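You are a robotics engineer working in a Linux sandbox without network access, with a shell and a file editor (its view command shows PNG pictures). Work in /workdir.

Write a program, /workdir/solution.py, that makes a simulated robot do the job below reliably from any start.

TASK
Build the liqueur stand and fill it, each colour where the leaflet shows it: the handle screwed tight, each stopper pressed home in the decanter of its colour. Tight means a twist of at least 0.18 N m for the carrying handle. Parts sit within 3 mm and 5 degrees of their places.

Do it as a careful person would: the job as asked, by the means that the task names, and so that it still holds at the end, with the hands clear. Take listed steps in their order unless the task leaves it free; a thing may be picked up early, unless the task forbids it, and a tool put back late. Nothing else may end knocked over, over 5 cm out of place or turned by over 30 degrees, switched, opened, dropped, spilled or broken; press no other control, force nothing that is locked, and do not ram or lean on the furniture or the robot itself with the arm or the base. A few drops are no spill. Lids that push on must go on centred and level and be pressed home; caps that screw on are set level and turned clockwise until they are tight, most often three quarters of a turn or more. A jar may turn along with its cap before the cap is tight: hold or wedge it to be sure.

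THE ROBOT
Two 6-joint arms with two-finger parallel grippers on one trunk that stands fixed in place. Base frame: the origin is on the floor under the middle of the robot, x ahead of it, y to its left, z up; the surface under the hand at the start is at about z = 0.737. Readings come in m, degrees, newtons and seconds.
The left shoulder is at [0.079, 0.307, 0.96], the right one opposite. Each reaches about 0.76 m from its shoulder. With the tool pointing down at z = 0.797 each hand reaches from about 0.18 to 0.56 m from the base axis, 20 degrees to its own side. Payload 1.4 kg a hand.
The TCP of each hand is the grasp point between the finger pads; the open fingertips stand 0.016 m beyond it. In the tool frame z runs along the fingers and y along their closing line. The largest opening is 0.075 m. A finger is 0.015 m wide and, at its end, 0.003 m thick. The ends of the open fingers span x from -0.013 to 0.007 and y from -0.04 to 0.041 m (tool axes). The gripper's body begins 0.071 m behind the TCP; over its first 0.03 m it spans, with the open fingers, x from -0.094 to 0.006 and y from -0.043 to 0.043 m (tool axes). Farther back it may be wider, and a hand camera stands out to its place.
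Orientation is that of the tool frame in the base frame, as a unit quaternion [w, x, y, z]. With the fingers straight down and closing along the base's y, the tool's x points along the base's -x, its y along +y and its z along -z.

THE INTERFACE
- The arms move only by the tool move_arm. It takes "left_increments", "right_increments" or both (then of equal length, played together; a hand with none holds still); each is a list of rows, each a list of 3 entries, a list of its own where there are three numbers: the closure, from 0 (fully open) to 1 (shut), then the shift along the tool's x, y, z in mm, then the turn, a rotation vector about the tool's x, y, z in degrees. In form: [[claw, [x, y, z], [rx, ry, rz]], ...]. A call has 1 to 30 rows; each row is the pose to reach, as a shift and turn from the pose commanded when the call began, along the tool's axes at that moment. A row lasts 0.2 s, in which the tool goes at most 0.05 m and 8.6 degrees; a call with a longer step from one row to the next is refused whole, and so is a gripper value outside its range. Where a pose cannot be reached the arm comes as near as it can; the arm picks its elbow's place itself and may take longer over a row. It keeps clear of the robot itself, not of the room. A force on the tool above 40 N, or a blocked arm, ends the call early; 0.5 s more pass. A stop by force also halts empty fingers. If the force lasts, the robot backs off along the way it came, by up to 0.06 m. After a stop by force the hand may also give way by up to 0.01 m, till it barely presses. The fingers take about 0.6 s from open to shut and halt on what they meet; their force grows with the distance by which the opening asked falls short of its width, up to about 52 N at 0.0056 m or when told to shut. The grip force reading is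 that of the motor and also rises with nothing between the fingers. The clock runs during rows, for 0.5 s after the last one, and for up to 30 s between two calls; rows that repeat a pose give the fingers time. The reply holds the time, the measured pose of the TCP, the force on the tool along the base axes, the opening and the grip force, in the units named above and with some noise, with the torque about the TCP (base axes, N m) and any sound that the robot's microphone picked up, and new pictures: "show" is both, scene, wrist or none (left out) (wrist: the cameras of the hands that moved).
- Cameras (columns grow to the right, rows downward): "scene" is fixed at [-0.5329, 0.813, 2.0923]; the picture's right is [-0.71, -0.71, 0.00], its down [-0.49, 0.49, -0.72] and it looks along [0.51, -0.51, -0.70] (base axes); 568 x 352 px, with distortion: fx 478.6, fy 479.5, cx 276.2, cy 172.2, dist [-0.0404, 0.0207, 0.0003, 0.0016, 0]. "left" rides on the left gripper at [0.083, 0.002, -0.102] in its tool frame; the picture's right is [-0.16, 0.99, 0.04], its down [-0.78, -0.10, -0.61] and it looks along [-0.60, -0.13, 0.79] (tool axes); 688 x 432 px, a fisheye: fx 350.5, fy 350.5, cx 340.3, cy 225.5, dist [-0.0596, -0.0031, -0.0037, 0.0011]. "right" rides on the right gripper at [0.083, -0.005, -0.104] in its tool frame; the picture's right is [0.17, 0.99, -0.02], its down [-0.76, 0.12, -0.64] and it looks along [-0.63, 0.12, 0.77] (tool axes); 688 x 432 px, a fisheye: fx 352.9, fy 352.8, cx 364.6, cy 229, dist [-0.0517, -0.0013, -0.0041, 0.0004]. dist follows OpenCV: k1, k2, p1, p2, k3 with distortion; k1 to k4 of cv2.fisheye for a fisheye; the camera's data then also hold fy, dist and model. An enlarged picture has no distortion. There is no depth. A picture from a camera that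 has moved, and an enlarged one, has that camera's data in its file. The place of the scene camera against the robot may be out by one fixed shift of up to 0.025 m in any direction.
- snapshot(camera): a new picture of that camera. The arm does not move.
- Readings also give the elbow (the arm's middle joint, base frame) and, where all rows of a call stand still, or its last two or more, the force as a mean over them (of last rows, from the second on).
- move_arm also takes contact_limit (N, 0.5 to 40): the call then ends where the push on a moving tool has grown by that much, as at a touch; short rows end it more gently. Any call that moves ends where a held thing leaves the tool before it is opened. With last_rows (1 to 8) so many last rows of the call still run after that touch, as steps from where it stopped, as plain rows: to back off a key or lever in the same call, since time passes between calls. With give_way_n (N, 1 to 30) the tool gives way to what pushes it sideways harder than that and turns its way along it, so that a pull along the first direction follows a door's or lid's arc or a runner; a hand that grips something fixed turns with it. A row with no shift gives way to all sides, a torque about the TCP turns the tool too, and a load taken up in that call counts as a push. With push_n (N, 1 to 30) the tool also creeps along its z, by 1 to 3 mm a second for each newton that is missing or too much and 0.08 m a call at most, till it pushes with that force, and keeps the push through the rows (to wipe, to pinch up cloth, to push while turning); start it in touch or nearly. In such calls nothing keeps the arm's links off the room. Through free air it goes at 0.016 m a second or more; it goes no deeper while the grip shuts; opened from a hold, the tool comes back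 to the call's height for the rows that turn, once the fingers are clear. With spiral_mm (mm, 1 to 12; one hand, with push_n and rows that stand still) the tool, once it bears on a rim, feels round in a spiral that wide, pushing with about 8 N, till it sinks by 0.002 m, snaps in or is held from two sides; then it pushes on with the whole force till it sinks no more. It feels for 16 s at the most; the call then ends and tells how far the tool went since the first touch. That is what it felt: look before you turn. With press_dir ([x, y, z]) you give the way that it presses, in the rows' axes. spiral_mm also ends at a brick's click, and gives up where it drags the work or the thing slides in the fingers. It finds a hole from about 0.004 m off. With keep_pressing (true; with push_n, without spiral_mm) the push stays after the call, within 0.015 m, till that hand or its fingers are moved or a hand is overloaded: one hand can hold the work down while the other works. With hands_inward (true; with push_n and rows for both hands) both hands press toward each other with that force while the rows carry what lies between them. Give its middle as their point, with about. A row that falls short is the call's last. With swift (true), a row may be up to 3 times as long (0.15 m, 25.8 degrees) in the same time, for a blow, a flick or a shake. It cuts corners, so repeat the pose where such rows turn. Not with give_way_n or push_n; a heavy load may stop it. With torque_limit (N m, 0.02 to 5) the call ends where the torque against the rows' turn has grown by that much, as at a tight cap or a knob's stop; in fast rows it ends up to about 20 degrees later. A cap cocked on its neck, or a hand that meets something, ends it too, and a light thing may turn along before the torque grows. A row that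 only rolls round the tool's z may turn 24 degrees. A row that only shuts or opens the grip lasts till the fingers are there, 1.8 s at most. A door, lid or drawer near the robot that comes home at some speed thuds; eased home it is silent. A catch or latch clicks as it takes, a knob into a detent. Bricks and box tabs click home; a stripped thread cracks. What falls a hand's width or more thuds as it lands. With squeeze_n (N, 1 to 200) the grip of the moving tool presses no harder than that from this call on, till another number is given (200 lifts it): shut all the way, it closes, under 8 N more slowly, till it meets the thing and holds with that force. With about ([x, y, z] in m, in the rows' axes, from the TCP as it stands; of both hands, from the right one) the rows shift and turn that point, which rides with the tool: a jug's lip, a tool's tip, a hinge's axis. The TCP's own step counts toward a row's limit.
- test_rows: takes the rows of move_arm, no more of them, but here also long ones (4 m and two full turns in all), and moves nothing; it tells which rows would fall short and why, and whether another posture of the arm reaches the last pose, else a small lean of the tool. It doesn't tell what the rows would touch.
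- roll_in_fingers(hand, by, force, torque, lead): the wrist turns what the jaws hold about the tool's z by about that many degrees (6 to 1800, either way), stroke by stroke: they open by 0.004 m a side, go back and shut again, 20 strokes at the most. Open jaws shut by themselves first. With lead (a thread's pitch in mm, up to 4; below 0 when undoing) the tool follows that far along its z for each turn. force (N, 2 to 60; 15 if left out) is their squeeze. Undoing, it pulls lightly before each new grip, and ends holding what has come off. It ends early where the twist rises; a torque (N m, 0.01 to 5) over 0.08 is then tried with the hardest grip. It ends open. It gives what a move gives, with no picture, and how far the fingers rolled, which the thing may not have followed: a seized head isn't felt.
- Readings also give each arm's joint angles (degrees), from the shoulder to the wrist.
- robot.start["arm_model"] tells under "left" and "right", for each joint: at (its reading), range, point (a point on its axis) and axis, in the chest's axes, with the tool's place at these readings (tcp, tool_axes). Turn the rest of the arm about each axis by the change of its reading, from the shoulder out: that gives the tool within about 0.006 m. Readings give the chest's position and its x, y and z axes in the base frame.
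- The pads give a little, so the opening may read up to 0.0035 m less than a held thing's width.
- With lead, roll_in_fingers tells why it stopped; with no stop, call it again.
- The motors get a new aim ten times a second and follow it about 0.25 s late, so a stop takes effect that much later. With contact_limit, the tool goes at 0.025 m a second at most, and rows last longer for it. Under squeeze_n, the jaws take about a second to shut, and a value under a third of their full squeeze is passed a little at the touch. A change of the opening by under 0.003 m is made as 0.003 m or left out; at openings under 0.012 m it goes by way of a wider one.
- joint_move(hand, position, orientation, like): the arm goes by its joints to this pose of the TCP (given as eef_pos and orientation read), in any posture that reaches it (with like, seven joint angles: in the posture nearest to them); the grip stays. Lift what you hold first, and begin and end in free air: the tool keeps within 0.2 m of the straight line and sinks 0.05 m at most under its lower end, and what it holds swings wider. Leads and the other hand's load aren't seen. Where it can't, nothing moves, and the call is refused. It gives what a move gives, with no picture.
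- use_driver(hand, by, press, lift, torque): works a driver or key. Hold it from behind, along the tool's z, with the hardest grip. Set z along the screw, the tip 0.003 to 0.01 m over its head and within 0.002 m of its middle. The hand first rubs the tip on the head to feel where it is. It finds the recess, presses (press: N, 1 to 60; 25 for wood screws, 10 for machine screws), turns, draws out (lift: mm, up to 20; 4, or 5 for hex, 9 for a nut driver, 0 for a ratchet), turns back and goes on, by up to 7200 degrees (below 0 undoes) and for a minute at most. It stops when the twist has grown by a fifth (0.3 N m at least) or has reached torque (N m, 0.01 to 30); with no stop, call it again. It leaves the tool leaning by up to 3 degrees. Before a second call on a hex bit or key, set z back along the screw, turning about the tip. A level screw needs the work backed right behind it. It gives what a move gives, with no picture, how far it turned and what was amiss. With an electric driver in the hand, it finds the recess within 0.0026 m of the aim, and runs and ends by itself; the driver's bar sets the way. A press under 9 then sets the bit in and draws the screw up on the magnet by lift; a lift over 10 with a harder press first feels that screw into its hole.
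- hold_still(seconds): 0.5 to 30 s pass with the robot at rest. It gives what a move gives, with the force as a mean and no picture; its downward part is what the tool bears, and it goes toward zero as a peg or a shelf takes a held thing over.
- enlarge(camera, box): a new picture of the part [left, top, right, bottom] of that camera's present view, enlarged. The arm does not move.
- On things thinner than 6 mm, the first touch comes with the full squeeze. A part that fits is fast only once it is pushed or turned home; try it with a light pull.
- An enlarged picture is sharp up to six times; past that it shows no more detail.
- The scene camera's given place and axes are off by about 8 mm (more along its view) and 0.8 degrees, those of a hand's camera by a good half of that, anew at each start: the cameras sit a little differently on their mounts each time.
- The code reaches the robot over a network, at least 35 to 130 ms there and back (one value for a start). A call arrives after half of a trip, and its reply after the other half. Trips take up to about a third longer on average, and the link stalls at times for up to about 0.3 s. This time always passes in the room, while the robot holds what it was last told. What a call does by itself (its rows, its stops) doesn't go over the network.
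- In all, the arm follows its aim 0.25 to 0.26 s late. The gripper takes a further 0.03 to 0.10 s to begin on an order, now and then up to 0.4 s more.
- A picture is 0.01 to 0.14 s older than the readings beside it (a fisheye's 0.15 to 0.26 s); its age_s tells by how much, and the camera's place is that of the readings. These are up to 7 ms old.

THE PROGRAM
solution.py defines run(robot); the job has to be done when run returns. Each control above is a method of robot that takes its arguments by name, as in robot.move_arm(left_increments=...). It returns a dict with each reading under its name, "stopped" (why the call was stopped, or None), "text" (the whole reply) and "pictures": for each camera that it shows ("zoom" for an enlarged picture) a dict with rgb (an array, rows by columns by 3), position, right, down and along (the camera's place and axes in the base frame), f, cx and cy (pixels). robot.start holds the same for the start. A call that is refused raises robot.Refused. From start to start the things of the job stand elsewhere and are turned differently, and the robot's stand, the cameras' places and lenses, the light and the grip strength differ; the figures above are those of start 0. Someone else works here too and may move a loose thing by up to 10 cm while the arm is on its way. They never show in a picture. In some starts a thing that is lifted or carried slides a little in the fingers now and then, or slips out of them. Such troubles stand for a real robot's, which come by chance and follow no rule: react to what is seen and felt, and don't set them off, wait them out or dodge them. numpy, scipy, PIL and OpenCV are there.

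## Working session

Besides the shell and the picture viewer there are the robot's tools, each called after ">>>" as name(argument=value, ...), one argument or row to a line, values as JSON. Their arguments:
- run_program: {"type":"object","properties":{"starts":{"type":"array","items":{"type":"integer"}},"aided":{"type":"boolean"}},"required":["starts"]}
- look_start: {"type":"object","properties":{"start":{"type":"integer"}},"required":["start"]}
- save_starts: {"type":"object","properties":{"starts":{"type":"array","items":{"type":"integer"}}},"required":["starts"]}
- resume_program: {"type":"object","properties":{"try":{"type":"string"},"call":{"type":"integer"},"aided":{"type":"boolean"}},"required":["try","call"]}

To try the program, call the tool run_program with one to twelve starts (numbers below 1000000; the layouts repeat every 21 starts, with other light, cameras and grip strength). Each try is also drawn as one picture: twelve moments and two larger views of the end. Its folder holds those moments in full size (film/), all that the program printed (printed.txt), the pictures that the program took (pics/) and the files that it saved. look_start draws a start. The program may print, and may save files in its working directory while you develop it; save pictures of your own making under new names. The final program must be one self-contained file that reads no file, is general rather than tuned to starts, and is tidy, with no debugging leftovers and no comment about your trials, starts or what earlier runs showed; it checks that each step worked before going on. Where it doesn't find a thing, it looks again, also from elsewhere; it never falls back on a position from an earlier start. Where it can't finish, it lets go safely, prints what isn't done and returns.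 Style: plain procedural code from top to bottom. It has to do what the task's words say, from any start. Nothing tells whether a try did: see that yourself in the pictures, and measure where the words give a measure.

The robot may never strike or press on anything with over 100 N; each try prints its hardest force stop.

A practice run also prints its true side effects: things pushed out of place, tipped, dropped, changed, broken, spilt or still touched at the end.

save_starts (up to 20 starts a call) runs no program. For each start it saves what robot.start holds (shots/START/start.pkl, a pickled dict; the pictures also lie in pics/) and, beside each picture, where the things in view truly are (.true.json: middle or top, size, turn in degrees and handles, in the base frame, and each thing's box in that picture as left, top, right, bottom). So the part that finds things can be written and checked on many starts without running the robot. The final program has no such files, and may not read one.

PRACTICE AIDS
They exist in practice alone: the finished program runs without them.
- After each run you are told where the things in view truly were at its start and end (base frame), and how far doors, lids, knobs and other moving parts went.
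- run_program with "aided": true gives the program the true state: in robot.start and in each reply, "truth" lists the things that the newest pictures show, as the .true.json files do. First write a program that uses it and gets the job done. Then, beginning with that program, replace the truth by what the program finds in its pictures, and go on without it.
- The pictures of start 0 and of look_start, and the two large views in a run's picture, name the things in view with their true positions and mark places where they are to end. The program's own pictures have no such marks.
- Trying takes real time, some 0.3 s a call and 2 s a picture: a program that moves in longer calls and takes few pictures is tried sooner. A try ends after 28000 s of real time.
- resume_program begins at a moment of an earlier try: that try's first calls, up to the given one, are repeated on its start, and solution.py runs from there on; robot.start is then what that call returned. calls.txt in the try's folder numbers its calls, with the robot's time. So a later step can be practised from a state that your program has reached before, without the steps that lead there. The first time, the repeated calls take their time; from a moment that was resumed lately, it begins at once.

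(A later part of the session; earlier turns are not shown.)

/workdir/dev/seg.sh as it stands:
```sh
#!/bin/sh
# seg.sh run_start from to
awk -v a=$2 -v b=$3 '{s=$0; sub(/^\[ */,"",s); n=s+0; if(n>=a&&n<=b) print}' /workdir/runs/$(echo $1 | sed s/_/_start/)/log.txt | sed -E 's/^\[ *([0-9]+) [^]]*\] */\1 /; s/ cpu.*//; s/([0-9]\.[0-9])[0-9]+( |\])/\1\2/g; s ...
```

```bash
cd /workdir; cat src/75_plan.py src/90_run.py
```

```text
# ---------------------------------------------------------------- planning the moves

TABLE = {"kind": "table", "T": pose()}
RELAY_COST = 1.2
NO_MOVE = {"cost": np.inf}
BASE_SHIFTS = [(0, 0, 0)] + [about(2, angle * DEG) @ [-far, 0, 0] for far in (0.02, 0.038) for angle in (-80, -40, 0, 40, 80)]
BASE_TURNS = np.arange(-24, 25, 8) * DEG


def place_costs(thing, place, grips):
    return {hand: rate_grips(hand, thing, pose_of(place), grips, place["depth"] + LEAD_IN)[0] for hand in SIDE}


def best_grip(thing, T, grips, costs):
    """The cheapest way to hold a thing at T, given what each hand's grips cost at the move's other end."""
    best = NO_MOVE
    for hand, cost in costs.items():
        usable = some_grips(dict(grips, cost=grips["cost"] + cost), np.isfinite(cost))
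        if len(usable["cost"]):
            here, tools = rate_grips(hand, thing, T, usable)
            i = np.argmin(here + usable["cost"])
            if here[i] + usable["cost"][i] < best["cost"]:
                best = dict(some_grips(usable, i), cost=here[i] + usable["cost"][i], hand=hand, thing=thing, tool=tools[i])
    return best


def on_table(T):
    return {"host": TABLE, "at": T, "depth": 0.0, "proud": 0.0 if T[2, 2] > 0.7 else 0.01}


def spare_places(thing, count):
    """Some places where a thing could be set down for a while: on bare table, or for the plate on its rest."""
    kind, chance, cells = thing["kind"], world["chance"], world["cells"]
    if kind == "plate":
        steps = chance.uniform(-1, 1, (12 * count, 6)) * (0, 0, 1.6, 0.016, 0.045, 0)
        steps[:, 3] *= np.cos(steps[:, 2])
        poses = shifted(known("rest")[0]["T"] @ nudge(steps), UP * height_of("rest"))
        room = clearance(placed_balls(poses, thing_balls(kind)), obstacles(thing, *known("rest")))
        return [on_table(T) for T in poses[room > 4 * MM]]
    taken = clearance(np.append(cells + UP * 0.01, 0 * cells[..., :1], axis=2)[..., None, :], obstacles()) < 0.035
    cells = cells[cv2.erode(np.uint8((world["bare"] > 0) | taken), np.ones((3, 3), np.uint8), borderValue=0) > 0]
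    places = []
    for _ in range(count):
        lying = kind in ("stopper", "pillar") or (not upright(thing) and chance.random() < 0.5)
        poses = shifted(resting_poses(kind, lying, 24)[chance.integers(24)], cells)
        room = clearance(placed_balls(poses, thing_balls(kind)), obstacles(thing))
        cost = length(cells[:, :2] - chance.normal((0.42, 0), (0.08, 0.25))) - 3 * room
        if (room > 0.015).any():
            places.append(on_table(poses[np.argmin(cost + 9 * (room <= 0.015))]))
    return places


def cheapest(moves):
    return min(moves, key=lambda move: move["cost"], default=NO_MOVE)


def moves_to(thing, stops, grips):
    """The best move of a thing to each of some places that it can reach."""
    rated = {hand: rate_grips(hand, thing, thing["T"], grips) for hand in SIDE}
    grips, costs = dict(grips, index=np.arange(len(grips["T"]))), {hand: rated[hand][0] for hand in SIDE}
    moves = [dict(best_grip(thing, pose_of(stop), grips, costs), to=stop) for stop in stops]
    return [dict(move, tool=rated[move["hand"]][1][move["index"]]) for move in moves if np.isfinite(move["cost"])]


def later_costs(things, holes):
    """For each of the things, how much harder it gets to fill the holes with the others once that one is used."""
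    if not 0 < len(holes) < len(things):
        return np.zeros(len(things))
    grips = grips_of(things[0]["kind"])
    costs = [[min(best_grip(thing, thing["T"], grips, there)["cost"], 6) for thing in things]
             for there in (place_costs(things[0], place, grips) for place in holes)]
    totals = {order: sum(row[i] for row, i in zip(costs, order)) for order in itertools.permutations(range(len(things)), len(holes))}
    without = np.array([min(total for order, total in totals.items() if i not in order) for i in range(len(things))])
    return without - without.min()


def plan_move(things, place, holes, whim):
    """The best first move that brings one of the things to a place: straight there, or by way of a stop.

    Up to whim is added to each grip's cost by chance, so that a grip that failed isn't chosen for ever.
    """
    moves, later = [], dict(zip(map(id, things), later_costs(things, holes)))
    for awkward, count, good_enough in ((False, 12, 3.5), (True, 16, 7), (True, 40, 20)):
        grips = grips_of(things[0]["kind"], awkward)
        grips["cost"] += whim * world["chance"].random(len(grips["cost"]))
        there = place_costs(things[0], place, grips)
        moves += [dict(best_grip(thing, thing["T"], grips, there), to=place) for thing in things]
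        if cheapest(moves)["cost"] > good_enough:
            stops = [dict(stop, onward=RELAY_COST + best_grip(things[0], pose_of(stop), grips, there)["cost"])
                     for stop in holes + spare_places(things[0], count)]
            stops = [stop for stop in stops if stop["onward"] < cheapest(moves)["cost"]]
            for thing in things:
                first = any_grips(thing) if good_enough > 7 else grips
                moves += [dict(move, cost=move["cost"] + move["to"]["onward"]) for move in moves_to(thing, stops, first)]
        if cheapest(moves)["cost"] < good_enough + RELAY_COST:
            break
    return min(moves, key=lambda move: move["cost"] + later.get(id(move.get("thing")), 0))


def cost_among(things, thing, grips=None):
    """What the easiest grip on a thing would cost if only these other things were there."""
    present, world["things"] = world["things"], things
    grips = grips or any_grips(thing)
    cost = best_grip(thing, thing["T"], grips, dict.fromkeys(SIDE, 0 * grips["cost"]))["cost"]
    world["things"] = present
    return cost


def move_away(thing, point):
    """The best move of a thing to a handy place that is well away from a point."""
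    grips = grips_of(thing["kind"])
    stops = [stop for stop in spare_places(thing, 40) if length(stop["at"][:3, 3] - point) > 0.24
             and cost_among(obstacles(thing), dict(thing, T=stop["at"]), grips) < 1]
    return cheapest(moves_to(thing, stops, any_grips(thing)))


def make_room(thing):
    """A move that takes away a loose neighbour that keeps the hands from a thing."""
    others = [t for t in loose_things() if t is not thing and t["kind"] in PROFILE]
    others.sort(key=lambda t: length(middle_of(t) - middle_of(thing)))
    for count in range(min(len(others), 5) + 1):
        if np.isfinite(cost_among(obstacles(*others[:count]), thing)):
            return move_away(others[count - 1], middle_of(thing)) if count else NO_MOVE
    return NO_MOVE


def set_aside(hand):
    """Put down on the table what the hand holds, if anything."""
    thing = arms[hand]["held"]
    places = spare_places(thing, 30) + [on_table(thing["origin"])] if thing else []
    costs = [rate_grips(hand, thing, pose_of(place), grip_now(hand))[0][0] for place in places]
    for i in np.argsort(costs)[:4]:
        if not has_dropped(hand) and lead_in(hand, places[i]):
            let_go(hand, arms[hand]["release"])
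            rise(hand)


def carry_out(move):
    """Pick a thing up and put it into a place. Tells whether it is seen to sit there."""
    hand = move["hand"]
    if not pick(move):
        return False
    if not lead_in(hand, move["to"]):
        set_aside(hand)
        return False
    let_go(hand, move["opening"])
    rise(hand)
    return sits_in(hand, move["thing"], move["to"])


def hands_are_free():
    return not any(arm["held"] for arm in arms.values())


def working_cost(base, T):
    """How hard it would be to lay the plate and to put in the glasses next to the handle, with the base at pose T."""
    parts = [{"kind": kind, "T": shifted(T, (0.008, 0, 0)) @ pose(sized([0, y, z]))}
             for kind, y, z in (("plate", 0, 49.5), ("handle", 0, 54.5), ("glass", 56, 22.3), ("glass", -56, 22.3))]
    filling = max(cost_among(parts, glass, plain_grips("glass")) for glass in parts[2:])
    # Until the plate gives a hold for it, the base can be shifted but hardly turned.
    plate, grips = known("plate")[0], grips_of("plate")
    place = on_table(pose(T[:3, 3] + UP * 0.08, base["T"][:3, :3]))
    return filling + min(best_grip(plate, plate["T"], grips, place_costs(plate, place, grips))["cost"], 2.5)


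def in_the_way(base, goal, things):
    """Those of the things that the base would come up against if it were slid to a pose."""
    swept = placed_balls(between(base["T"], goal, np.linspace(0, 1, 5)), thing_balls("base"))
    gaps = [clearance(swept, [thing]) for thing in things]
    return [thing for thing, gap in zip(things, gaps) if gap.min() < min(0, gap[0] - 2 * MM)]


def handy_pose(base):
    """Where the base should stand: as it does, or shifted a little if that makes the work much easier."""
    others, options = obstacles(base, *known("pillar")), []
    for shift, angle in itertools.product(BASE_SHIFTS, BASE_TURNS):
        T = shifted(base["T"], shift) @ pose(axes=about(2, angle))
        barring = in_the_way(base, between(base["T"], T, 1.1), others)
        if all(other["kind"] in GRIP_PLACES for other in barring):
            options.append((1.2 + 0.2 * len(barring) + 0.1 * abs(angle), T))
    best = (working_cost(base, base["T"]), base["T"])
    for bother, T in sorted(options, key=lambda option: option[0]):
        cost = bother + working_cost(base, T) if bother + 1.8 < best[0] else np.inf
        if cost < best[0]:
            best = (cost, T)
    return best[1]


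def fetch_early(base, goal):
    """Bring forward what is in the base's way, and what the stand will hide from the hands once it is built up."""
    stand = [{"kind": "stand", "T": goal, "box": sized([(-x, -y, 0), (x, y, z)])}
             for x, y, z in ((122, 87, 23), (115, 81, 56), (73, 71, 79), (81, 26, 95), (67, 16, 175))]
    for _ in range(8):
        take_stock([])
        fixed, moves = obstacles(base, *[t for t in loose_things() if sort_of(t) != "rack"]), []
        for thing in known("glass") + known("decanter") + known("stopper") + known("handle"):
            later = cost_among(fixed + stand[:2 if thing["kind"] == "handle" else 5], thing)
            if (later > 3.5 and later > cost_among(fixed + [base], thing) + 1.3) or in_the_way(base, goal, [thing]):
                move = move_away(thing, goal[:3, 3])
                moves.append(move if np.isfinite(move["cost"]) else make_room(thing))
        if np.isinf(cheapest(moves)["cost"]) or not hands_are_free():
            break
        carry_out(cheapest(moves))


def sliding_grip(part, change):
    """The best grip on the base's post or on the plate for sliding the stand by a change of pose."""
    kind = "post" if part["kind"] == "base" else "plate"
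    grips, ways = plain_grips(kind), list(itertools.product(SIDE, spins_of(kind)))
    cost = grips["cost"]
    for step in (change, inverse(change)):
        move_stand(step)
        cost = cost + [rate_tools(hand, part["T"] @ spin @ grips["T"], grips["opening"], part, part["T"], HOVER) for hand, spin in ways]
    way, i = np.unravel_index(cost.argmin(), cost.shape)
    return dict(some_grips(grips, i), cost=cost[way, i], hand=ways[way][0], thing=part, tool=part["T"] @ ways[way][1] @ grips["T"][i])


def slide_stand(part, goal):
    """Slide the stand over the table by the base or the plate, if the way is clear, until it is seen at its goal."""
    base = known("base")[0]
    for _ in range(2):
        left = as_nudge(inverse(base["T"]) @ goal)
        if length(left[3:]) < 0.012 and (part is base or abs(left[2]) < 3 * DEG):
            break
        end = pose(goal[:3, 3], base["T"][:3, :3]) if part is base else goal
        blocked = in_the_way(base, end, [thing for thing in obstacles() if not thing.get("mounted")])
        move = NO_MOVE if blocked else sliding_grip(part, end @ inverse(base["T"]))
        if np.isfinite(move["cost"]) and grasp(move):
            hand, before = move["hand"], tool_pose(move["hand"])
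            glide(hand, shifted(end, UP * (base["T"] - end)[2, 3]) @ inverse(base["T"]) @ before, 0.12)
            move_stand(tool_pose(hand) @ inverse(before))
            set_fingers(hand, move["opening"], 2)
            rise(hand)
            find_stand_again(hand)


def easiest_order(kind, places):
    """An order in which to fill places so that those filled early bar the later ones least."""
    grips = plain_grips(kind)
    things, order = [{"kind": kind, "T": pose_of(place), "place": place} for place in places], []
    while things:
        costs = [cost_among(obstacles() + things, thing, grips) + 3 * thing["T"][0, 3] for thing in things]
        order.insert(0, things.pop(np.argmin(costs))["place"])
    return order


def next_move(things, place, holes, whim):
    """The move that gets one of the things nearer to a place; what is in the way there goes first."""
    shaft = placed_balls(shifted(pose_of(place), np.outer([0, 0.02, 0.04], UP)), thing_balls(things[0]["kind"]))
    for other in loose_things():
        if other["kind"] in PROFILE and clearance(shaft, [other]).min() < 2 * MM:
            if not any(other is thing for thing in things):
                return move_away(other, middle_of(other))
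            things = [other]
    move = plan_move(things, place, holes, whim)
    return move if np.isfinite(move["cost"]) else cheapest(make_room(thing) for thing in things)


def bring(kind, place, holes=()):
    """Get a thing of that kind and of the place's colour into it, trying again as need be. Returns it, or None."""
    for attempt in range(12):
        take_stock([kind])
        things = [t for t in loose_things() if t["kind"] == kind and place["colour"] in (None, t["colour"])]
        move = next_move(things, place, list(holes), 0.3 * max(attempt - 1, 0)) if things and hands_are_free() else NO_MOVE
        if np.isinf(move["cost"]):
            return None
        if carry_out(move) and move["to"] is place:
            thing = move["thing"]
            thing.update(mounted=True, T=carried(kind, thing["T"], pose_of(place)) @ thing["T"])
            return thing
    return None


# ---------------------------------------------------------------- the job

def hole(host, spot, seat, entry, colour=None, proud=0.0):
    """A place, from the heights in mm at which a thing is seated and at which it enters; it may stay a little proud."""
    return {"host": host, "at": pose(sized([*spot, seat])), "depth": float(sized(entry - seat)), "colour": colour, "proud": proud * MM}


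def get_bearings():
    """Calibrate the arms, find all things and read the leaflet. Returns the base and the plan."""
    world["things"] = [{"kind": "unknown", "T": pose(), "rough": True, "box": [(near, -0.9, 0), (1.0, 0.9, TABLE_HEIGHT + high)]}
                       for near, high in ((0.2, 0.13), (0.7, 0.3))]
    base, hand = find_base()
    if not (base and calibrate(hand, base) and calibrate(OTHER[hand], base)):
        return None, None
    base["mounted"] = True
    world["things"].append(base)
    world["cells"] = plane_grid((0.2, -0.85), (0.92, 0.95), 0.03, world["table"])
    world.update(unseen=nearness(middle_of(base), 0.55), bare=np.zeros(world["cells"].shape[:2]))
    if not take_stock(set(STOCK) - {"rack"}):
        return base, None
    world["things"] = [thing for thing in world["things"] if thing["kind"] != "unknown"]
    return base, find_front(base) and known("leaflet")[0]["plan"]


def build():
    """Go through the leaflet's steps. Returns the first one that could not be done, or None."""
    base, plan = get_bearings()
    if not plan:
        return "finding the parts and reading the leaflet"
    handy = handy_pose(base)
    fetch_early(base, handy)
    slide_stand(base, handy)

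    corners = easiest_order("pillar", [hole(base, corner, 10.3, 22.3) for corner in CORNERS])
    if not all(bring("pillar", corner, corners[i + 1:]) for i, corner in enumerate(corners)):
        return "setting the pillars into the base"
    slide_stand(base, handy)

    plate = bring("plate", hole(base, (0, 0), 49.5, 66.8))
    if not plate:
        return "laying the plate on the pillars"
    slide_stand(plate, handy)

    handle = bring("handle", hole(plate, (0, 0), 8.5, 17.3, proud=2))
    if not (handle and screw_in(handle, plate)):
        return "screwing the handle tight"

    for kind, row in (("glass", BACK_ROW), ("glass", FRONT_ROW), ("decanter", MIDDLE_ROW)):
        places = easiest_order(kind, [hole(plate, spot, -27.2, 5, plan[spot]) for spot in row])
        if not all(bring(kind, place) for place in places):
            return f"putting each {kind} in its place"

    necks = [hole(decanter, (0, 0), 103, 118, decanter["colour"], proud=1.5) for decanter in known("decanter") if decanter.get("mounted")]
    for neck in easiest_order("stopper", necks):
        stopper = bring("stopper", neck)
        if not (stopper and press_home(stopper, neck)):
            return "pressing the stoppers home"
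    return None


def withdraw():
    """Put down whatever is still held and take both hands clear."""
    for hand in list(SIDE) * 2:
        set_aside(hand)
        park(hand)


def run(robot):
    wake_up(robot)
    try:
        undone = build()
    except robot.Refused as refusal:
        undone = f"the step in which the robot refused a call ({refusal})"
    withdraw()
    print(f"Not done: {undone}, and all that follows it." if undone else "The stand is built and filled.")
```

```bash
cd /workdir; cat src/70_handle.py src/60_grips.py; cd dev; ./seg.sh 027_166 700 733 | cut -c1-220
```

```text
# ---------------------------------------------------------------- picking up and putting in
# A place is a pose "at" in the frame of a "host", with the "depth" by which the thing sinks into it.

def pose_of(place, lift=0.0):
    return shifted(place["host"]["T"] @ place["at"], UP * lift)


def carried(kind, old, new):
    """The least motion that takes a thing from one pose to another, leaving out turns that change nothing."""
    if kind in SLAB:
        new = min(new @ spins_of(kind), key=lambda T: abs(wrap(yaw_of(T) - yaw_of(old))))
        return new @ inverse(old)
    return pose(new[:3, 3], align(old[:3, 2], new[:3, 2])) @ pose(-old[:3, 3])


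def measure_in_hand(hand, view):
    """Find how the held thing sits in the fingers; it may have slid or swung between the pads."""
    thing, tool = arms[hand]["held"], tool_pose(hand)
    before, best = thing["T"], None
    for swing, doubt in [(0, 2)] + [(angle, 9) for angle in (0, 4, -4, 9, -9, 16, -16, 26, -26)]:
        thing["T"] = tool @ pose(axes=about(1, swing * DEG)) @ thing["in hand"]
        found = best_fit(view, thing, (2, 6, 2, doubt + 1, 1, doubt + 1), doubt * MM, tool[:3, :3])
        if matches(found, best["match"] + 0.04 if best else 0.4):
            best = found
        if matches(best, 0.62):
            break
    thing["T"] = best["T"] if best else before
    thing["in hand"] = inverse(tool) @ thing["T"]


def move_stand(change):
    for thing in world["things"]:
        if thing.get("mounted"):
            moved = change @ thing["T"]
            thing["T"] = pose(moved[:3, 3], about(2, yaw_of(moved)))


def measure_stand(hand, part, doubt, view=None):
    """Look at the base or the plate and correct the pose of all that is mounted."""
    spread = (0.15, 0.15, 0.3, 1.5, 1.5, 1) if view else (0.15, 0.15, 0.4 * doubt / MM, doubt / MM, doubt / MM, 1.2)
    found = best_fit(view or look_at(hand, part, 0.0, 0.75), part, spread, doubt)
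    if matches(found, 0.45):
        move_stand(found["T"] @ inverse(part["T"]))
    return matches(found, 0.45)


def measure_host(hand, host, view=None):
    """Correct the pose of what takes a thing: by a close picture if there is one, else by ever wider ones."""
    correct = measure_stand if host["kind"] in SLAB else measure
    return (host["kind"] == "table" or (view and correct(hand, host, 4 * MM, view))
            or correct(hand, host, 4 * MM) or correct(hand, host, 0.015))


def find_stand_again(hand):
    """Search widely for a stand that someone may have moved."""
    part = [thing for thing in known("base") + known("plate") if thing.get("mounted")][-1]
    view = go_and_see(hand, middle_of(part), 0.12, 0.4) and look_at(hand, part, 0.1)
    starts = part["T"] @ pose(axes=about(2, np.arange(-32, 33, 4) * DEG)) if view else []
    found = best_of(fit(view, dict(part, T=T), (0.3, 0.3, 5, 100, 100, 2), 0.11) for T in starts)
    if matches(found):
        move_stand(found["T"] @ inverse(part["T"]))


def rise(hand, height=HOVER):
    """Go up and away, as far as the joints allow."""
    tools = backed_off(tool_pose(hand), np.linspace([height], 0, 9))
    return glide(hand, tools[np.argmax(leeway(joints_for(hand, tools)) > 0)])


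def let_go(hand, opening):
    arm = arms[hand]
    del arm["held"]["in hand"]
    arm["held"] = None
    set_fingers(hand, opening, 2)


def has_dropped(hand):
    """Whether the held thing is gone from the fingers; if so, it will be searched for."""
    thing = arms[hand]["held"]
    if thing and not still_holds(hand):
        let_go(hand, 0.03)
        forget(thing)
    return not arms[hand]["held"]


def grasp(move):
    """Go to a thing, see where it is now, and shut the fingers on it. Tells whether they hold it."""
    hand, thing, tool, width, opening = (move[key] for key in ("hand", "thing", "tool", "width", "opening"))
    arm, planned = arms[hand], thing["T"]
    park(OTHER[hand])
    arm["opening"] = arm["release"] = opening
    if not travel(hand, joints_for(hand, backed_off(tool, HOVER))):
        return False
    scan(hand, middle_of(thing), 0.16)
    if not (measure_host(hand, thing) if thing.get("mounted") else is_known(thing) and measure(hand, thing, 10 * MM, flip=True)):
        forget(thing)
        return False
    goal = carried(thing["kind"], planned, thing["T"]) @ tool
    if length(as_nudge(inverse(tool) @ goal) / np.repeat([0.4, 0.02], 3)) > 1:
        return False
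    if np.isinf(rate_tools(hand, goal[None], np.array([opening]), thing, thing["T"], 0.02)[0]):
        return False
    reached = all(settle(hand, backed_off(goal, height), 3 * MM) for height in (HOVER, 4 * MM))
    if reached and measure(hand, thing, 2 * MM):
        goal = carried(thing["kind"], planned, thing["T"]) @ tool
    if reached and settle(hand, goal):
        play(hand, [arm["aim"]] * 4, [width + 4 * MM, width, 0, 0])
        if -7 * MM < arm["width"] - width < 6 * MM:
            return True
        set_fingers(hand, opening, 2)
    rise(hand)
    return False


def pick(move):
    """Take a thing and lift it. Tells whether it is held."""
    hand, thing = move["hand"], move["thing"]
    if not grasp(move):
        return False
    in_hand, thing["origin"] = inverse(tool_pose(hand)) @ thing["T"], thing["T"]
    pinch = pose(to_world(in_hand, UP * (move["T"][2, 3] + 8 * MM * move["T"][2, 2])))
    square = pose(axes=align(in_hand[:3, 2], unit(in_hand[:3, 2] * [1, 0, 1])))
    arms[hand]["held"], thing["in hand"] = thing, pinch @ square @ inverse(pinch) @ in_hand
    rise(hand)
    if not has_dropped(hand):
        measure_in_hand(hand, look_at(hand, thing))
    return bool(arms[hand]["held"])


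def grip_now(hand):
    arm = arms[hand]
    return {"T": inverse(arm["held"]["in hand"])[None], "opening": np.array([arm["release"]]), "cost": np.zeros(1)}


def tool_over(thing, tool, place, lift):
    """The tool's pose, much like the given one, that has the held thing so high over its place."""
    return carried(thing["kind"], tool @ thing["in hand"], pose_of(place, lift)) @ tool


def line_up(hand, tool, place):
    """Steer the held thing by sight until it hangs just over its place. Tells whether that worked."""
    thing, aim = arms[hand]["held"], tool
    for closely in [False] + [True] * 3 * (place["depth"] > 0):
        if has_dropped(hand):
            return False
        view = look_at(hand, thing, 0.012)
        measure_in_hand(hand, view)
        if not measure_host(hand, place["host"], view if closely else None):
            return False
        before, aim = aim, tool_over(thing, tool, place, place["depth"] + 3.5 * MM)
        if closely and length(((aim - before) @ thing["in hand"])[:3, 3]) < 1.2 * MM:
            break
        if not settle(hand, aim, 2.2 * MM):
            return False
    return True


def sink(hand, tool, place, feelers):
    """Lower the held thing into its place; where it catches on the rim, feel round a few times.

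    Pressed on the rim, the wrist yields and the thing slides on outward, so each try starts a little short.
    """
    thing, depth, q = arms[hand]["held"], place["depth"], arms[hand]["q"]
    short = (tool_at(hand, pushing_down(q, 1.0)) - tool_at(hand, q))[:3, 3] * [1, 1, 0]
    offsets = [0.2 * short] + [short + about(2, 2.4 * i + feelers) @ [1.8 * MM * np.sqrt(i), 0, 0] for i in range(feelers)]

    def reaches(lift):
        stopped = glide(hand, shifted(tool_over(thing, tool, place, lift), offsets[0]), 0.08)
        return np.inf if stopped else thing["T"][2, 3] - pose_of(place)[2, 3]

    for lift in [depth - 8 * MM, depth - 14 * MM][:int(depth / 8 / MM)] + [-2 * MM]:
        while (height := reaches(lift)) > max(lift, place["proud"]) + 3.3 * MM:
            del offsets[0]
            if not offsets or height > depth + 4 * MM or np.isinf(reaches(height + 1.5 * MM)):
                return False
        offsets[0] = offsets[0] / 2
    return True


def lead_in(hand, place):
    """Carry the held thing over a place and lower it in. Tells whether it went down."""
    thing, depth = arms[hand]["held"], place["depth"]
    for feelers in (4, 8, 12) if depth else (0,):
        cost, (tool,) = rate_grips(hand, thing, pose_of(place), grip_now(hand), depth + LEAD_IN)
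        above = tool_over(thing, tool, place, depth + LEAD_IN)
        if np.isinf(cost[0]) or not travel(hand, joints_for(hand, above)):
            break
        lined_up = line_up(hand, tool, place)
        if lined_up and sink(hand, tool, place, feelers) and not has_dropped(hand):
            return True
        rise(hand, above[2, 3] - tool_pose(hand)[2, 3])
        if has_dropped(hand):
            break
        if depth and not lined_up:
            find_stand_again(hand)
    return False


def sits_in(hand, thing, place):
    """Look at a thing that was let go, from elsewhere too if need be. Tells whether it is in its place."""
    sides, seen = [], False
    while len(sides) < 3:
        view, fits = look_at(hand, thing, 0.012), []
        for start in (carried(thing["kind"], thing["T"], pose_of(place)) @ thing["T"], thing["T"]):
            thing["T"] = start
            fits.append(best_fit(view, thing, (1.5, 1.5, 5, 2, 2, 3), 5 * MM))
        found = best_of(fits)
        if matches(found):
            thing["T"], seen = found["T"], True
            off = inverse(pose_of(place)) @ thing["T"]
            if length(off[:2, 3]) < 4.5 * MM and off[2, 3] < place["proud"] + 3 * MM and off[2, 2] > np.cos(6 * DEG):
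                return True
        if not place["depth"]:
            break
        sides.append(unit(tool_pose(hand)[:3, :3] @ [0.5, 0, -1]))
        if go_and_see(hand, middle_of(thing), 0.06, 0.25, UP, sides):
            measure_host(hand, place["host"])
    if not seen:
        forget(thing)
    return False


# ---------------------------------------------------------------- choosing grips

# Where turned parts are gripped: the height and how much wider the fingers open, in mm, and how much less that is liked.
GRIP_PLACES = {"pillar": [(27, 13, 0), (27, 7, 1), (33, 9, 1.2)],
               "glass": [(48, 13, 0), (48, 6, 1), (52, 8, 1), (30, 8, 1.5)],
               "decanter": [(103, 13, 0), (108, 7, 1), (60, 10, 1.5)],
               "post": [(40, 13, 0)],
               "stopper": [(23, 13, 0), (23, 6, 1), (7, 8, 1.5)],
               "handle": [(104, 13, 0), (70, 34, 0.3), (108, 6, 1), (70, 10, 1), (45, 10, 1)]}
# How far toward the fingertips the part's axis may lie, in mm, and how much less that is liked.
BITES = [(3, 0), (8, 0.25), (11, 0.7), (13, 1.5)]
HOVER = 0.04
LEAD_IN = 0.022


def width_at(kind, height):
    heights, radii = sized(PROFILE[kind]).T
    return 2 * np.interp(height, heights, radii)


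def plate_webs():
    """The strips between the plate's four inner holes that the fingers can span: where they touch."""
    holes = [(np.array([x, y], float), r) for x, y, r in HOLES["plate"] if r > 10 and x * y == 0]
    return [(a + unit(b - a) * r, b + unit(a - b) * s, min(r, s) < 20)
            for (a, r), (b, s) in itertools.permutations(holes, 2) if length(a - b) - r - s < 60]


def grips_of(kind, awkward=False):
    """The grips on a kind of thing: the tool's pose in its frame, its width there, the opening, a cost."""
    grips = []
    if kind == "plate":
        for (a, b, narrow), tilt in itertools.product(plate_webs(), np.arange(0, 61, 4) * DEG):
            slope = 1 / (np.sin(tilt) + np.cos(tilt))
            inside = MM * np.array([7 - 10 * slope, 0, 26 - 10 * (slope + 1 / np.cos(tilt))])
            axes = about(2, np.arctan2(*(b - a) * [-1, 1])) @ about(1, np.pi - tilt)
            width = sized(length(b - a)) + (3 + 1.5 * narrow) * MM
            grips.append((pose(sized([*(a + b) / 2, 2.5]), axes) @ pose(-inside), width, min(width + 0.011, WIDEST),
                          4 * narrow + abs(tilt - 20 * DEG)))
    else:
        places = [place for place in GRIP_PLACES[kind] if awkward or place[2] < 1]
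        for (height, spare, cost), (bite, more), tilt in itertools.product(places, BITES, np.arange(-135, 136, 7.5) * DEG):
            width = width_at(kind, sized(height))
            grips.append((pose(sized([0, 0, height]), about(1, np.pi - tilt)) @ pose((0, 0, -bite * MM)), width,
                          width + spare * MM, cost + more))
    return dict(zip(("T", "width", "opening", "cost"), map(np.array, zip(*grips))))


def slanting_grips(thing, count=20000):
    """Chance grips that meet a lying thing at a slant and can be reached; it swings into line as the fingers shut."""
    kind, chance = thing["kind"], world["chance"]
    height, spare, cost = np.array(GRIP_PLACES[kind])[chance.integers(len(GRIP_PLACES[kind]), size=count)].T
    slant, pinch = chance.uniform(-35, 35, count) * DEG, chance.uniform((-5, -2, 5), (6, 2, 14), (count, 3)) * MM
    axes = about(2, chance.uniform(0, 2 * np.pi, count)) @ about(0, slant) @ about(1, chance.uniform(0, 2 * np.pi, count))
    width = width_at(kind, sized(height))
    grips = {"T": pose(np.outer(sized(height + chance.uniform(-6, 6, count)), UP), axes) @ pose(-pinch), "width": width,
             "opening": np.minimum(width + spare * MM + 0.012 * np.abs(slant), WIDEST),
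             "cost": 1 + cost + 3 * slant ** 2 + (length(pinch) / 0.013) ** 4}
    grips = some_grips(grips, axes[:, :, 2] @ thing["T"][2, :3] < -0.3)
    cost = np.min([rate_tools(hand, thing["T"] @ grips["T"], grips["opening"], thing, thing["T"], HOVER) for hand in SIDE], axis=0)
    return some_grips(grips, np.argsort(cost + grips["cost"])[:min(np.isfinite(cost).sum(), 40)])


def any_grips(thing):
    """The grips that will do for just moving a thing elsewhere."""
    sets = [grips_of(thing["kind"], awkward=True)]
    while not upright(thing) and len(sets) < 80 and sum(len(grips["T"]) for grips in sets[1:]) < 40:
        sets.append(slanting_grips(thing))
    return {key: np.concatenate([grips[key] for grips in sets]) for key in sets[0]}


def some_grips(grips, which):
    return {key: values[which] for key, values in grips.items()}


def plain_grips(kind):
    """The usual grips on an upright thing: from above or from the side, with the camera below."""
    grips = grips_of(kind)
    return some_grips(grips, (grips["T"][:, 0, 2] > -0.3) & (grips["T"][:, 2, 2] < 0.1))


def spins_of(kind):
    """The turns about its own axis that leave a thing as it is."""
    return pose(axes=about(2, np.arange(0, 360, 180 if kind == "plate" else 10) * DEG))


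def way_out(tool):
    """The steepest way along which open fingers leave a thing without sweeping through it."""
    return unit(UP - tool[..., :3, 1] * tool[..., 2:3, 1])


def backed_off(tool, distance):
    return shifted(tool, way_out(tool) * distance)


def rate_tools(hand, tools, openings, thing, T, rise):
    """What it costs to have the tool at these poses round a thing at T, and to rise from there.

    Once the thing is held, the margins that its move was planned with may be used up.
    """
    held = "in hand" in thing
    least_gap, least_angle = (-2 * MM, 0.0) if held else (MM, DEG)
    cost, q = np.full(len(tools), np.inf), joints_for(hand, tools)
    index = np.flatnonzero((leeway(q) > least_angle) & (tools[:, 2, 3] - 0.1 * tools[:, 2, 2] > world["table"] + 0.02))
    spare = np.minimum(leeway(q[index]), leeway(joints_for(hand, backed_off(tools[index], rise))) + least_angle)
    balls = arm_balls(hand, q[index], openings[index], loaded=False)
    gap = np.where(spare > least_angle, np.minimum(over_table(balls) * (1 if held else 3), 0.014), -1.0)
    # The plate's rest is open in the middle, where the plate is gripped.
    others, itself = obstacles(thing, *known("rest") * (thing["kind"] == "plate")), [] if held else [dict(thing, T=T)]
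    for share in (0, 0.2, 0.5, 1):
        alive = gap > least_gap
        raised = balls[alive] + share * rise * way_out(tools[index[alive]])[:, None] @ np.eye(3, 4)
        gap[alive] = np.minimum.reduce([gap[alive], clearance(raised, others, 0.014), 5 * clearance(raised, itself, 0.003)])
    ease = np.maximum([gap / MM, spare / DEG], -2)
    risk = (1.5 * np.exp(-ease / 6) + 4 * np.exp(-ease / 1.5)).sum(0)
    cost[index] = np.where(gap > least_gap, risk, np.inf)
    return cost + 0.6 * (1 + tools[:, 2, 2]) + 4 * tools[:, 2, 1] ** 2


def rate_grips(hand, thing, T, grips, rise=HOVER):
    """For each grip on a thing at pose T: the cost and the tool's pose at the best turn about its axis."""
    tools = T @ spins_of(thing["kind"]) @ grips["T"][:, None]
    openings = np.repeat(grips["opening"], tools.shape[1])
    cost = rate_tools(hand, tools.reshape(-1, 4, 4), openings, thing, T, rise).reshape(tools.shape[:2])
    return cost.min(1), tools[np.arange(len(tools)), cost.argmin(1)]


700 push [596.7 -101.2 896.8] [0. -1.6 -0.3 -7.7 -0.2 0.2] [1.8 1.3 17.] [-0.0 -0.0 -0.0]
701 REPLY {} right joints allow a turn about the tool's z of: [110.0, -120.0] / heard: snap
701 push [596.0 -101.4 895.2] [0.1 -1.7 -0.8 -8.9 -0.3 0.2] [-2.5 -0.8 17.3] [0.0 -0.2 -0.0]
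702 push [601.1 -99.2 902.6] [0.1 0.4 -0.4 0.4 -0.3 -0.] [3.8 0.5 -0.3] [-0.0 -0.0 -0.0]
702 < push_down True
704 glide r [-0.1 0.2 40.] miss [1.1 0.2 0.6] [0.1 -0.3 0.0] F [-7. -2.2 -1.4] [-0.0 0.0 0.0] w 39.3 
704 > sits_in right stopperpink dictpink
705 sits_in stopper 0.77/247 d [-0.7 0.1 0.0] [0.0 0.2 57.3] foot [602.2 -98.4 129.9]
705 sits_in stopper 0.48/262 d [-0.6 0.9 -0.1] [0.8 -1.2 57.2] foot [602.0 -97.1 129.7]
705 sits_in stopper 0.59/234 d [0.1 0.5 -0.3] [-0.2 0.3 57.2] foot [603.1 -98.0 129.5]
705 sits_in stopper 0.77/247 d [-0.5 0.0 -2.0] [0.1 0.2 57.3] foot [602.1 -98.4 129.9]
705 sits_in stopper 0.50/270 d [-0.6 0.6 -2.1] [0.8 -1.1 57.2] foot [601.8 -97.2 129.8]
705 sits_in stopper 0.67/264 d [-0.6 -0.1 -2.] [0.1 0.5 57.2] foot [602.0 -98.7 130.0]
705 < sits_in True
705 < press_home True
705 > bring stopper dictblue
705 > take_stock (stopper)
705 < take_stock True
705 PLAN stopper 1.9 right direct [278.5 188.3 767.0] [0.3 0.1 -0.9] to [490.5 -81.8 876.3]
705 CHECKPOINT move stopper 705
705 MOVE stopper 1.9 right decanter [278.5 188.3 767.0] [0.3 0.1 -0.9] [-0.2 0.9 0.0] grip [7.3 0. 26.8] 39
705 > pick dict
707 > scan right [0.2 0.1 0.7] 0.16
708 < scan None
709 measure stopper 0.85/362 d [1.4 -0.7 -0.9] [-55.9 -12.2 -0.0] foot [306.1 193.9 12.5]
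709 measure stopper 0.85/362 d [1.4 -0.7 -0.9] [-55.9 -12.2 -0.0] foot [306.0 193.9 12.5]
709 measure stopper 0.85/362 d [1.4 -0.7 -0.9] [-55.9 -12.2 -0.0] foot [306.1 193.9 12.5]
709 measure stopper 0.38/396 d [-2.8 -1.7 -0.7] [56.0 12.0 -0.2] foot [261.3 184.2 12.8]
709 measure stopper 0.32/371 d [3.5 -1.1 -2.1] [55.9 12.3 -0.7] foot [267.8 184.7 11.6]
709 measure stopper 0.30/374 d [4.9 -0.3 -3.6] [55.8 12.5 -0.4] foot [269.2 185.3 10.0]
710 glide r [1.2 0.7 0.3] miss [-0.2 -0.0 0.4] [0.0 -0.0 0.1] F [-2.5 -4.8 -0.2] [0.0 0.0 0.0] w 39.3 
711 glide r [-0.4 3.1 -36.2] miss [-0.3 -2.0 21.3] [-0.0 0.1 0.1] F [-2.1 -5. 0.2] [-0.0 0.0 0.0] w 39.3 
712 glide r [0.3 2.0 -21.3] miss [-0.3 -2. 21.4] [0.0 0.1 0.1] F [-1.1 -3.4 1.2] [-0.0 0.0 0.0] w 39.3 
713 glide r [0.3 2. -21.4] miss [-0.3 -2. 21.4] [0.0 0.1 0.1] F [-1. -2.7 1.] [-0.0 0.0 0.0] w 39.3 
714 glide r [0.7 -3.4 39.8] miss [-2.1 -1.7 19.1] [-0.0 0.0 -0.1] F [0.4 -0.4 -1.6] [0.0 0.0 -0.0] w 39.3 
714 < pick False
714 > take_stock (stopper)
714 < take_stock True
714 PLAN stopper 1.9 right direct [279.0 187.4 765.5] [0.4 0.1 -0.8] to [490.5 -81.8 876.3]
714 CHECKPOINT move stopper 714
714 MOVE stopper 1.9 right decanter [279.0 187.4 765.5] [0.4 0.1 -0.8] [-0.2 0.9 0.0] grip [6.9 0. 27.8] 39
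714 > pick dict
715 > scan right [0.2 0.1 0.7] 0.16
716 < scan None
717 measure stopper 0.85/360 d [-1.6 1.1 0.6] [-55.9 -12.4 -0.0] foot [304.4 195.1 13.2]
717 measure stopper 0.85/360 d [-1.6 1.1 0.6] [-55.9 -12.4 -0.0] foot [304.4 195.1 13.2]
717 measure stopper 0.85/361 d [-1.6 1.1 0.6] [-55.9 -12.4 -0.0] foot [304.4 195.1 13.2]
717 measure stopper 0.41/405 d [-5.9 0.1 0.8] [56. 12.1 0.0] foot [259.7 185.3 13.3]
717 measure stopper 0.26/385 d [0.3 0.6 0.1] [55.9 12.4 0.0] foot [265.9 185.7 12.6]
717 measure stopper 0.28/387 d [2.2 1.9 -2.1] [55.7 13.4 -0.2] foot [267.9 186.6 10.4]
718 glide r [-2.9 2.1 -5.1] miss [1.2 -1.7 3.5] [-0.1 0.0 0.1] F [3.9 2.8 5.3] [-0.2 0.8 0.1] w 39.3 
719 glide r [-1.2 1.7 -3.5] miss [1.2 -1.7 3.5] [-0.1 0.0 0.1] F [3.3 4.1 5.1] [-0.3 0.8 0.1] w 39.3 
720 glide r [-1.2 1.7 -3.5] miss [1.2 -1.7 3.5] [-0.1 0.0 0.1] F [3.2 3.7 4.9] [-0.2 0.7 0.1] w 39.3 
721 glide r [-1.9 4.8 -39.4] miss [1.9 -4.8 39.4] [-0.1 0.0 0.1] F [3.9 3.6 4.4] [-0.2 0.8 0.1] w 39.3 
722 glide r [-1.9 4.8 -39.4] miss [1.9 -4.8 39.4] [-0.1 0.0 0.1] F [2.7 3.4 6.3] [-0.2 0.7 0.1] w 39.3 
723 glide r [-1.9 4.8 -39.4] miss [1.9 -4.8 39.4] [-0.1 0.0 0.1] F [3.1 3.1 5.3] [-0.2 0.8 0.1] w 39.3 
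724 glide r [0.7 -3.2 39.8] miss [1.1 -2.4 34.6] [-0.1 -0.0 -0.2] F [0.1 0.8 -1.] [0. -0.0 -0.0] w 39.3 
724 < pick False
724 > take_stock (stopper)
724 < take_stock True
724 PLAN stopper 2.0 right direct [278.3 188.7 766.6] [0.3 0.1 -0.9] to [490.5 -81.8 876.3]
724 CHECKPOINT move stopper 724
724 MOVE stopper 2.0 right decanter [278.3 188.7 766.6] [0.3 0.1 -0.9] [-0.2 0.9 0.0] grip [7.3 0. 26.8] 39
724 > pick dict
725 > scan right [0.2 0.1 0.7] 0.16
726 < scan None
727 measure stopper 0.83/357 d [1.4 -0.7 -0.6] [-55.9 -12.2 -0.0] foot [305.9 194.3 12.5]
727 measure stopper 0.58/356 d [1.5 -0.6 -0.7] [-55.9 -12.2 -0.0] foot [306.0 194.4 12.4]
727 measure stopper 0.47/370 d [1.4 -0.6 -0.6] [-55.9 -12.2 -0.] foot [305.9 194.4 12.5]
727 measure stopper 0.38/395 d [-3. -1.7 -0.3] [56.0 11.6 -0.] foot [261.0 184.7 12.8]
727 measure stopper 0.32/370 d [4.1 -0.9 -2.2] [56.0 11.7 -0.2] foot [268.1 185.4 11.0]
727 measure stopper 0.23/363 d [4.7 -0.4 -3.0] [55.9 12.4 -0.1] foot [268.8 185.7 10.2]
728 glide r [3.3 -0.7 -9.8] miss [0.1 0.6 1.5] [0.1 0.1 0.1] F [0.4 1.4 1.5] [-0.0 0.0 0.0] w 39.3 
729 glide r [-0.8 2.4 -37.4] miss [1.0 -1.8 20.4] [0.1 0.1 0.2] F [0.5 0.6 1.4] [-0.0 -0.0 0.0] w 39.3 
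730 glide r [-1.0 1.8 -20.4] miss [1.0 -1.9 20.3] [0.1 0.1 0.2] F [-0.9 0.5 0.8] [-0.0 0. -0.0] w 39.3 
731 glide r [-1.0 1.9 -20.3] miss [1.0 -1.9 20.3] [0.1 0.1 0.2] F [0.4 0.3 0.3] [-0.0 -0.0 0.0] w 39.3 
732 glide r [0.7 -3.5 39.8] miss [0.9 -2.0 15.4] [-0.1 0.1 -0.1] F [0. 0.3 -1.3] [-0.0 -0.0 -0.0] w 39.3 
732 < pick False
732 > take_stock (stopper)
732 < take_stock True
732 PLAN stopper 2.1 right direct [278.9 187.8 765.6] [0.4 0.1 -0.8] to [490.5 -81.8 876.3]
732 CHECKPOINT move stopper 732
732 MOVE stopper 2.1 right decanter [278.9 187.8 765.6] [0.4 0.1 -0.8] [-0.2 0.9 0.0] grip [6.9 0. 27.8] 39
732 > pick dict
733 > scan right [0.2 0.1 0.7] 0.16
```

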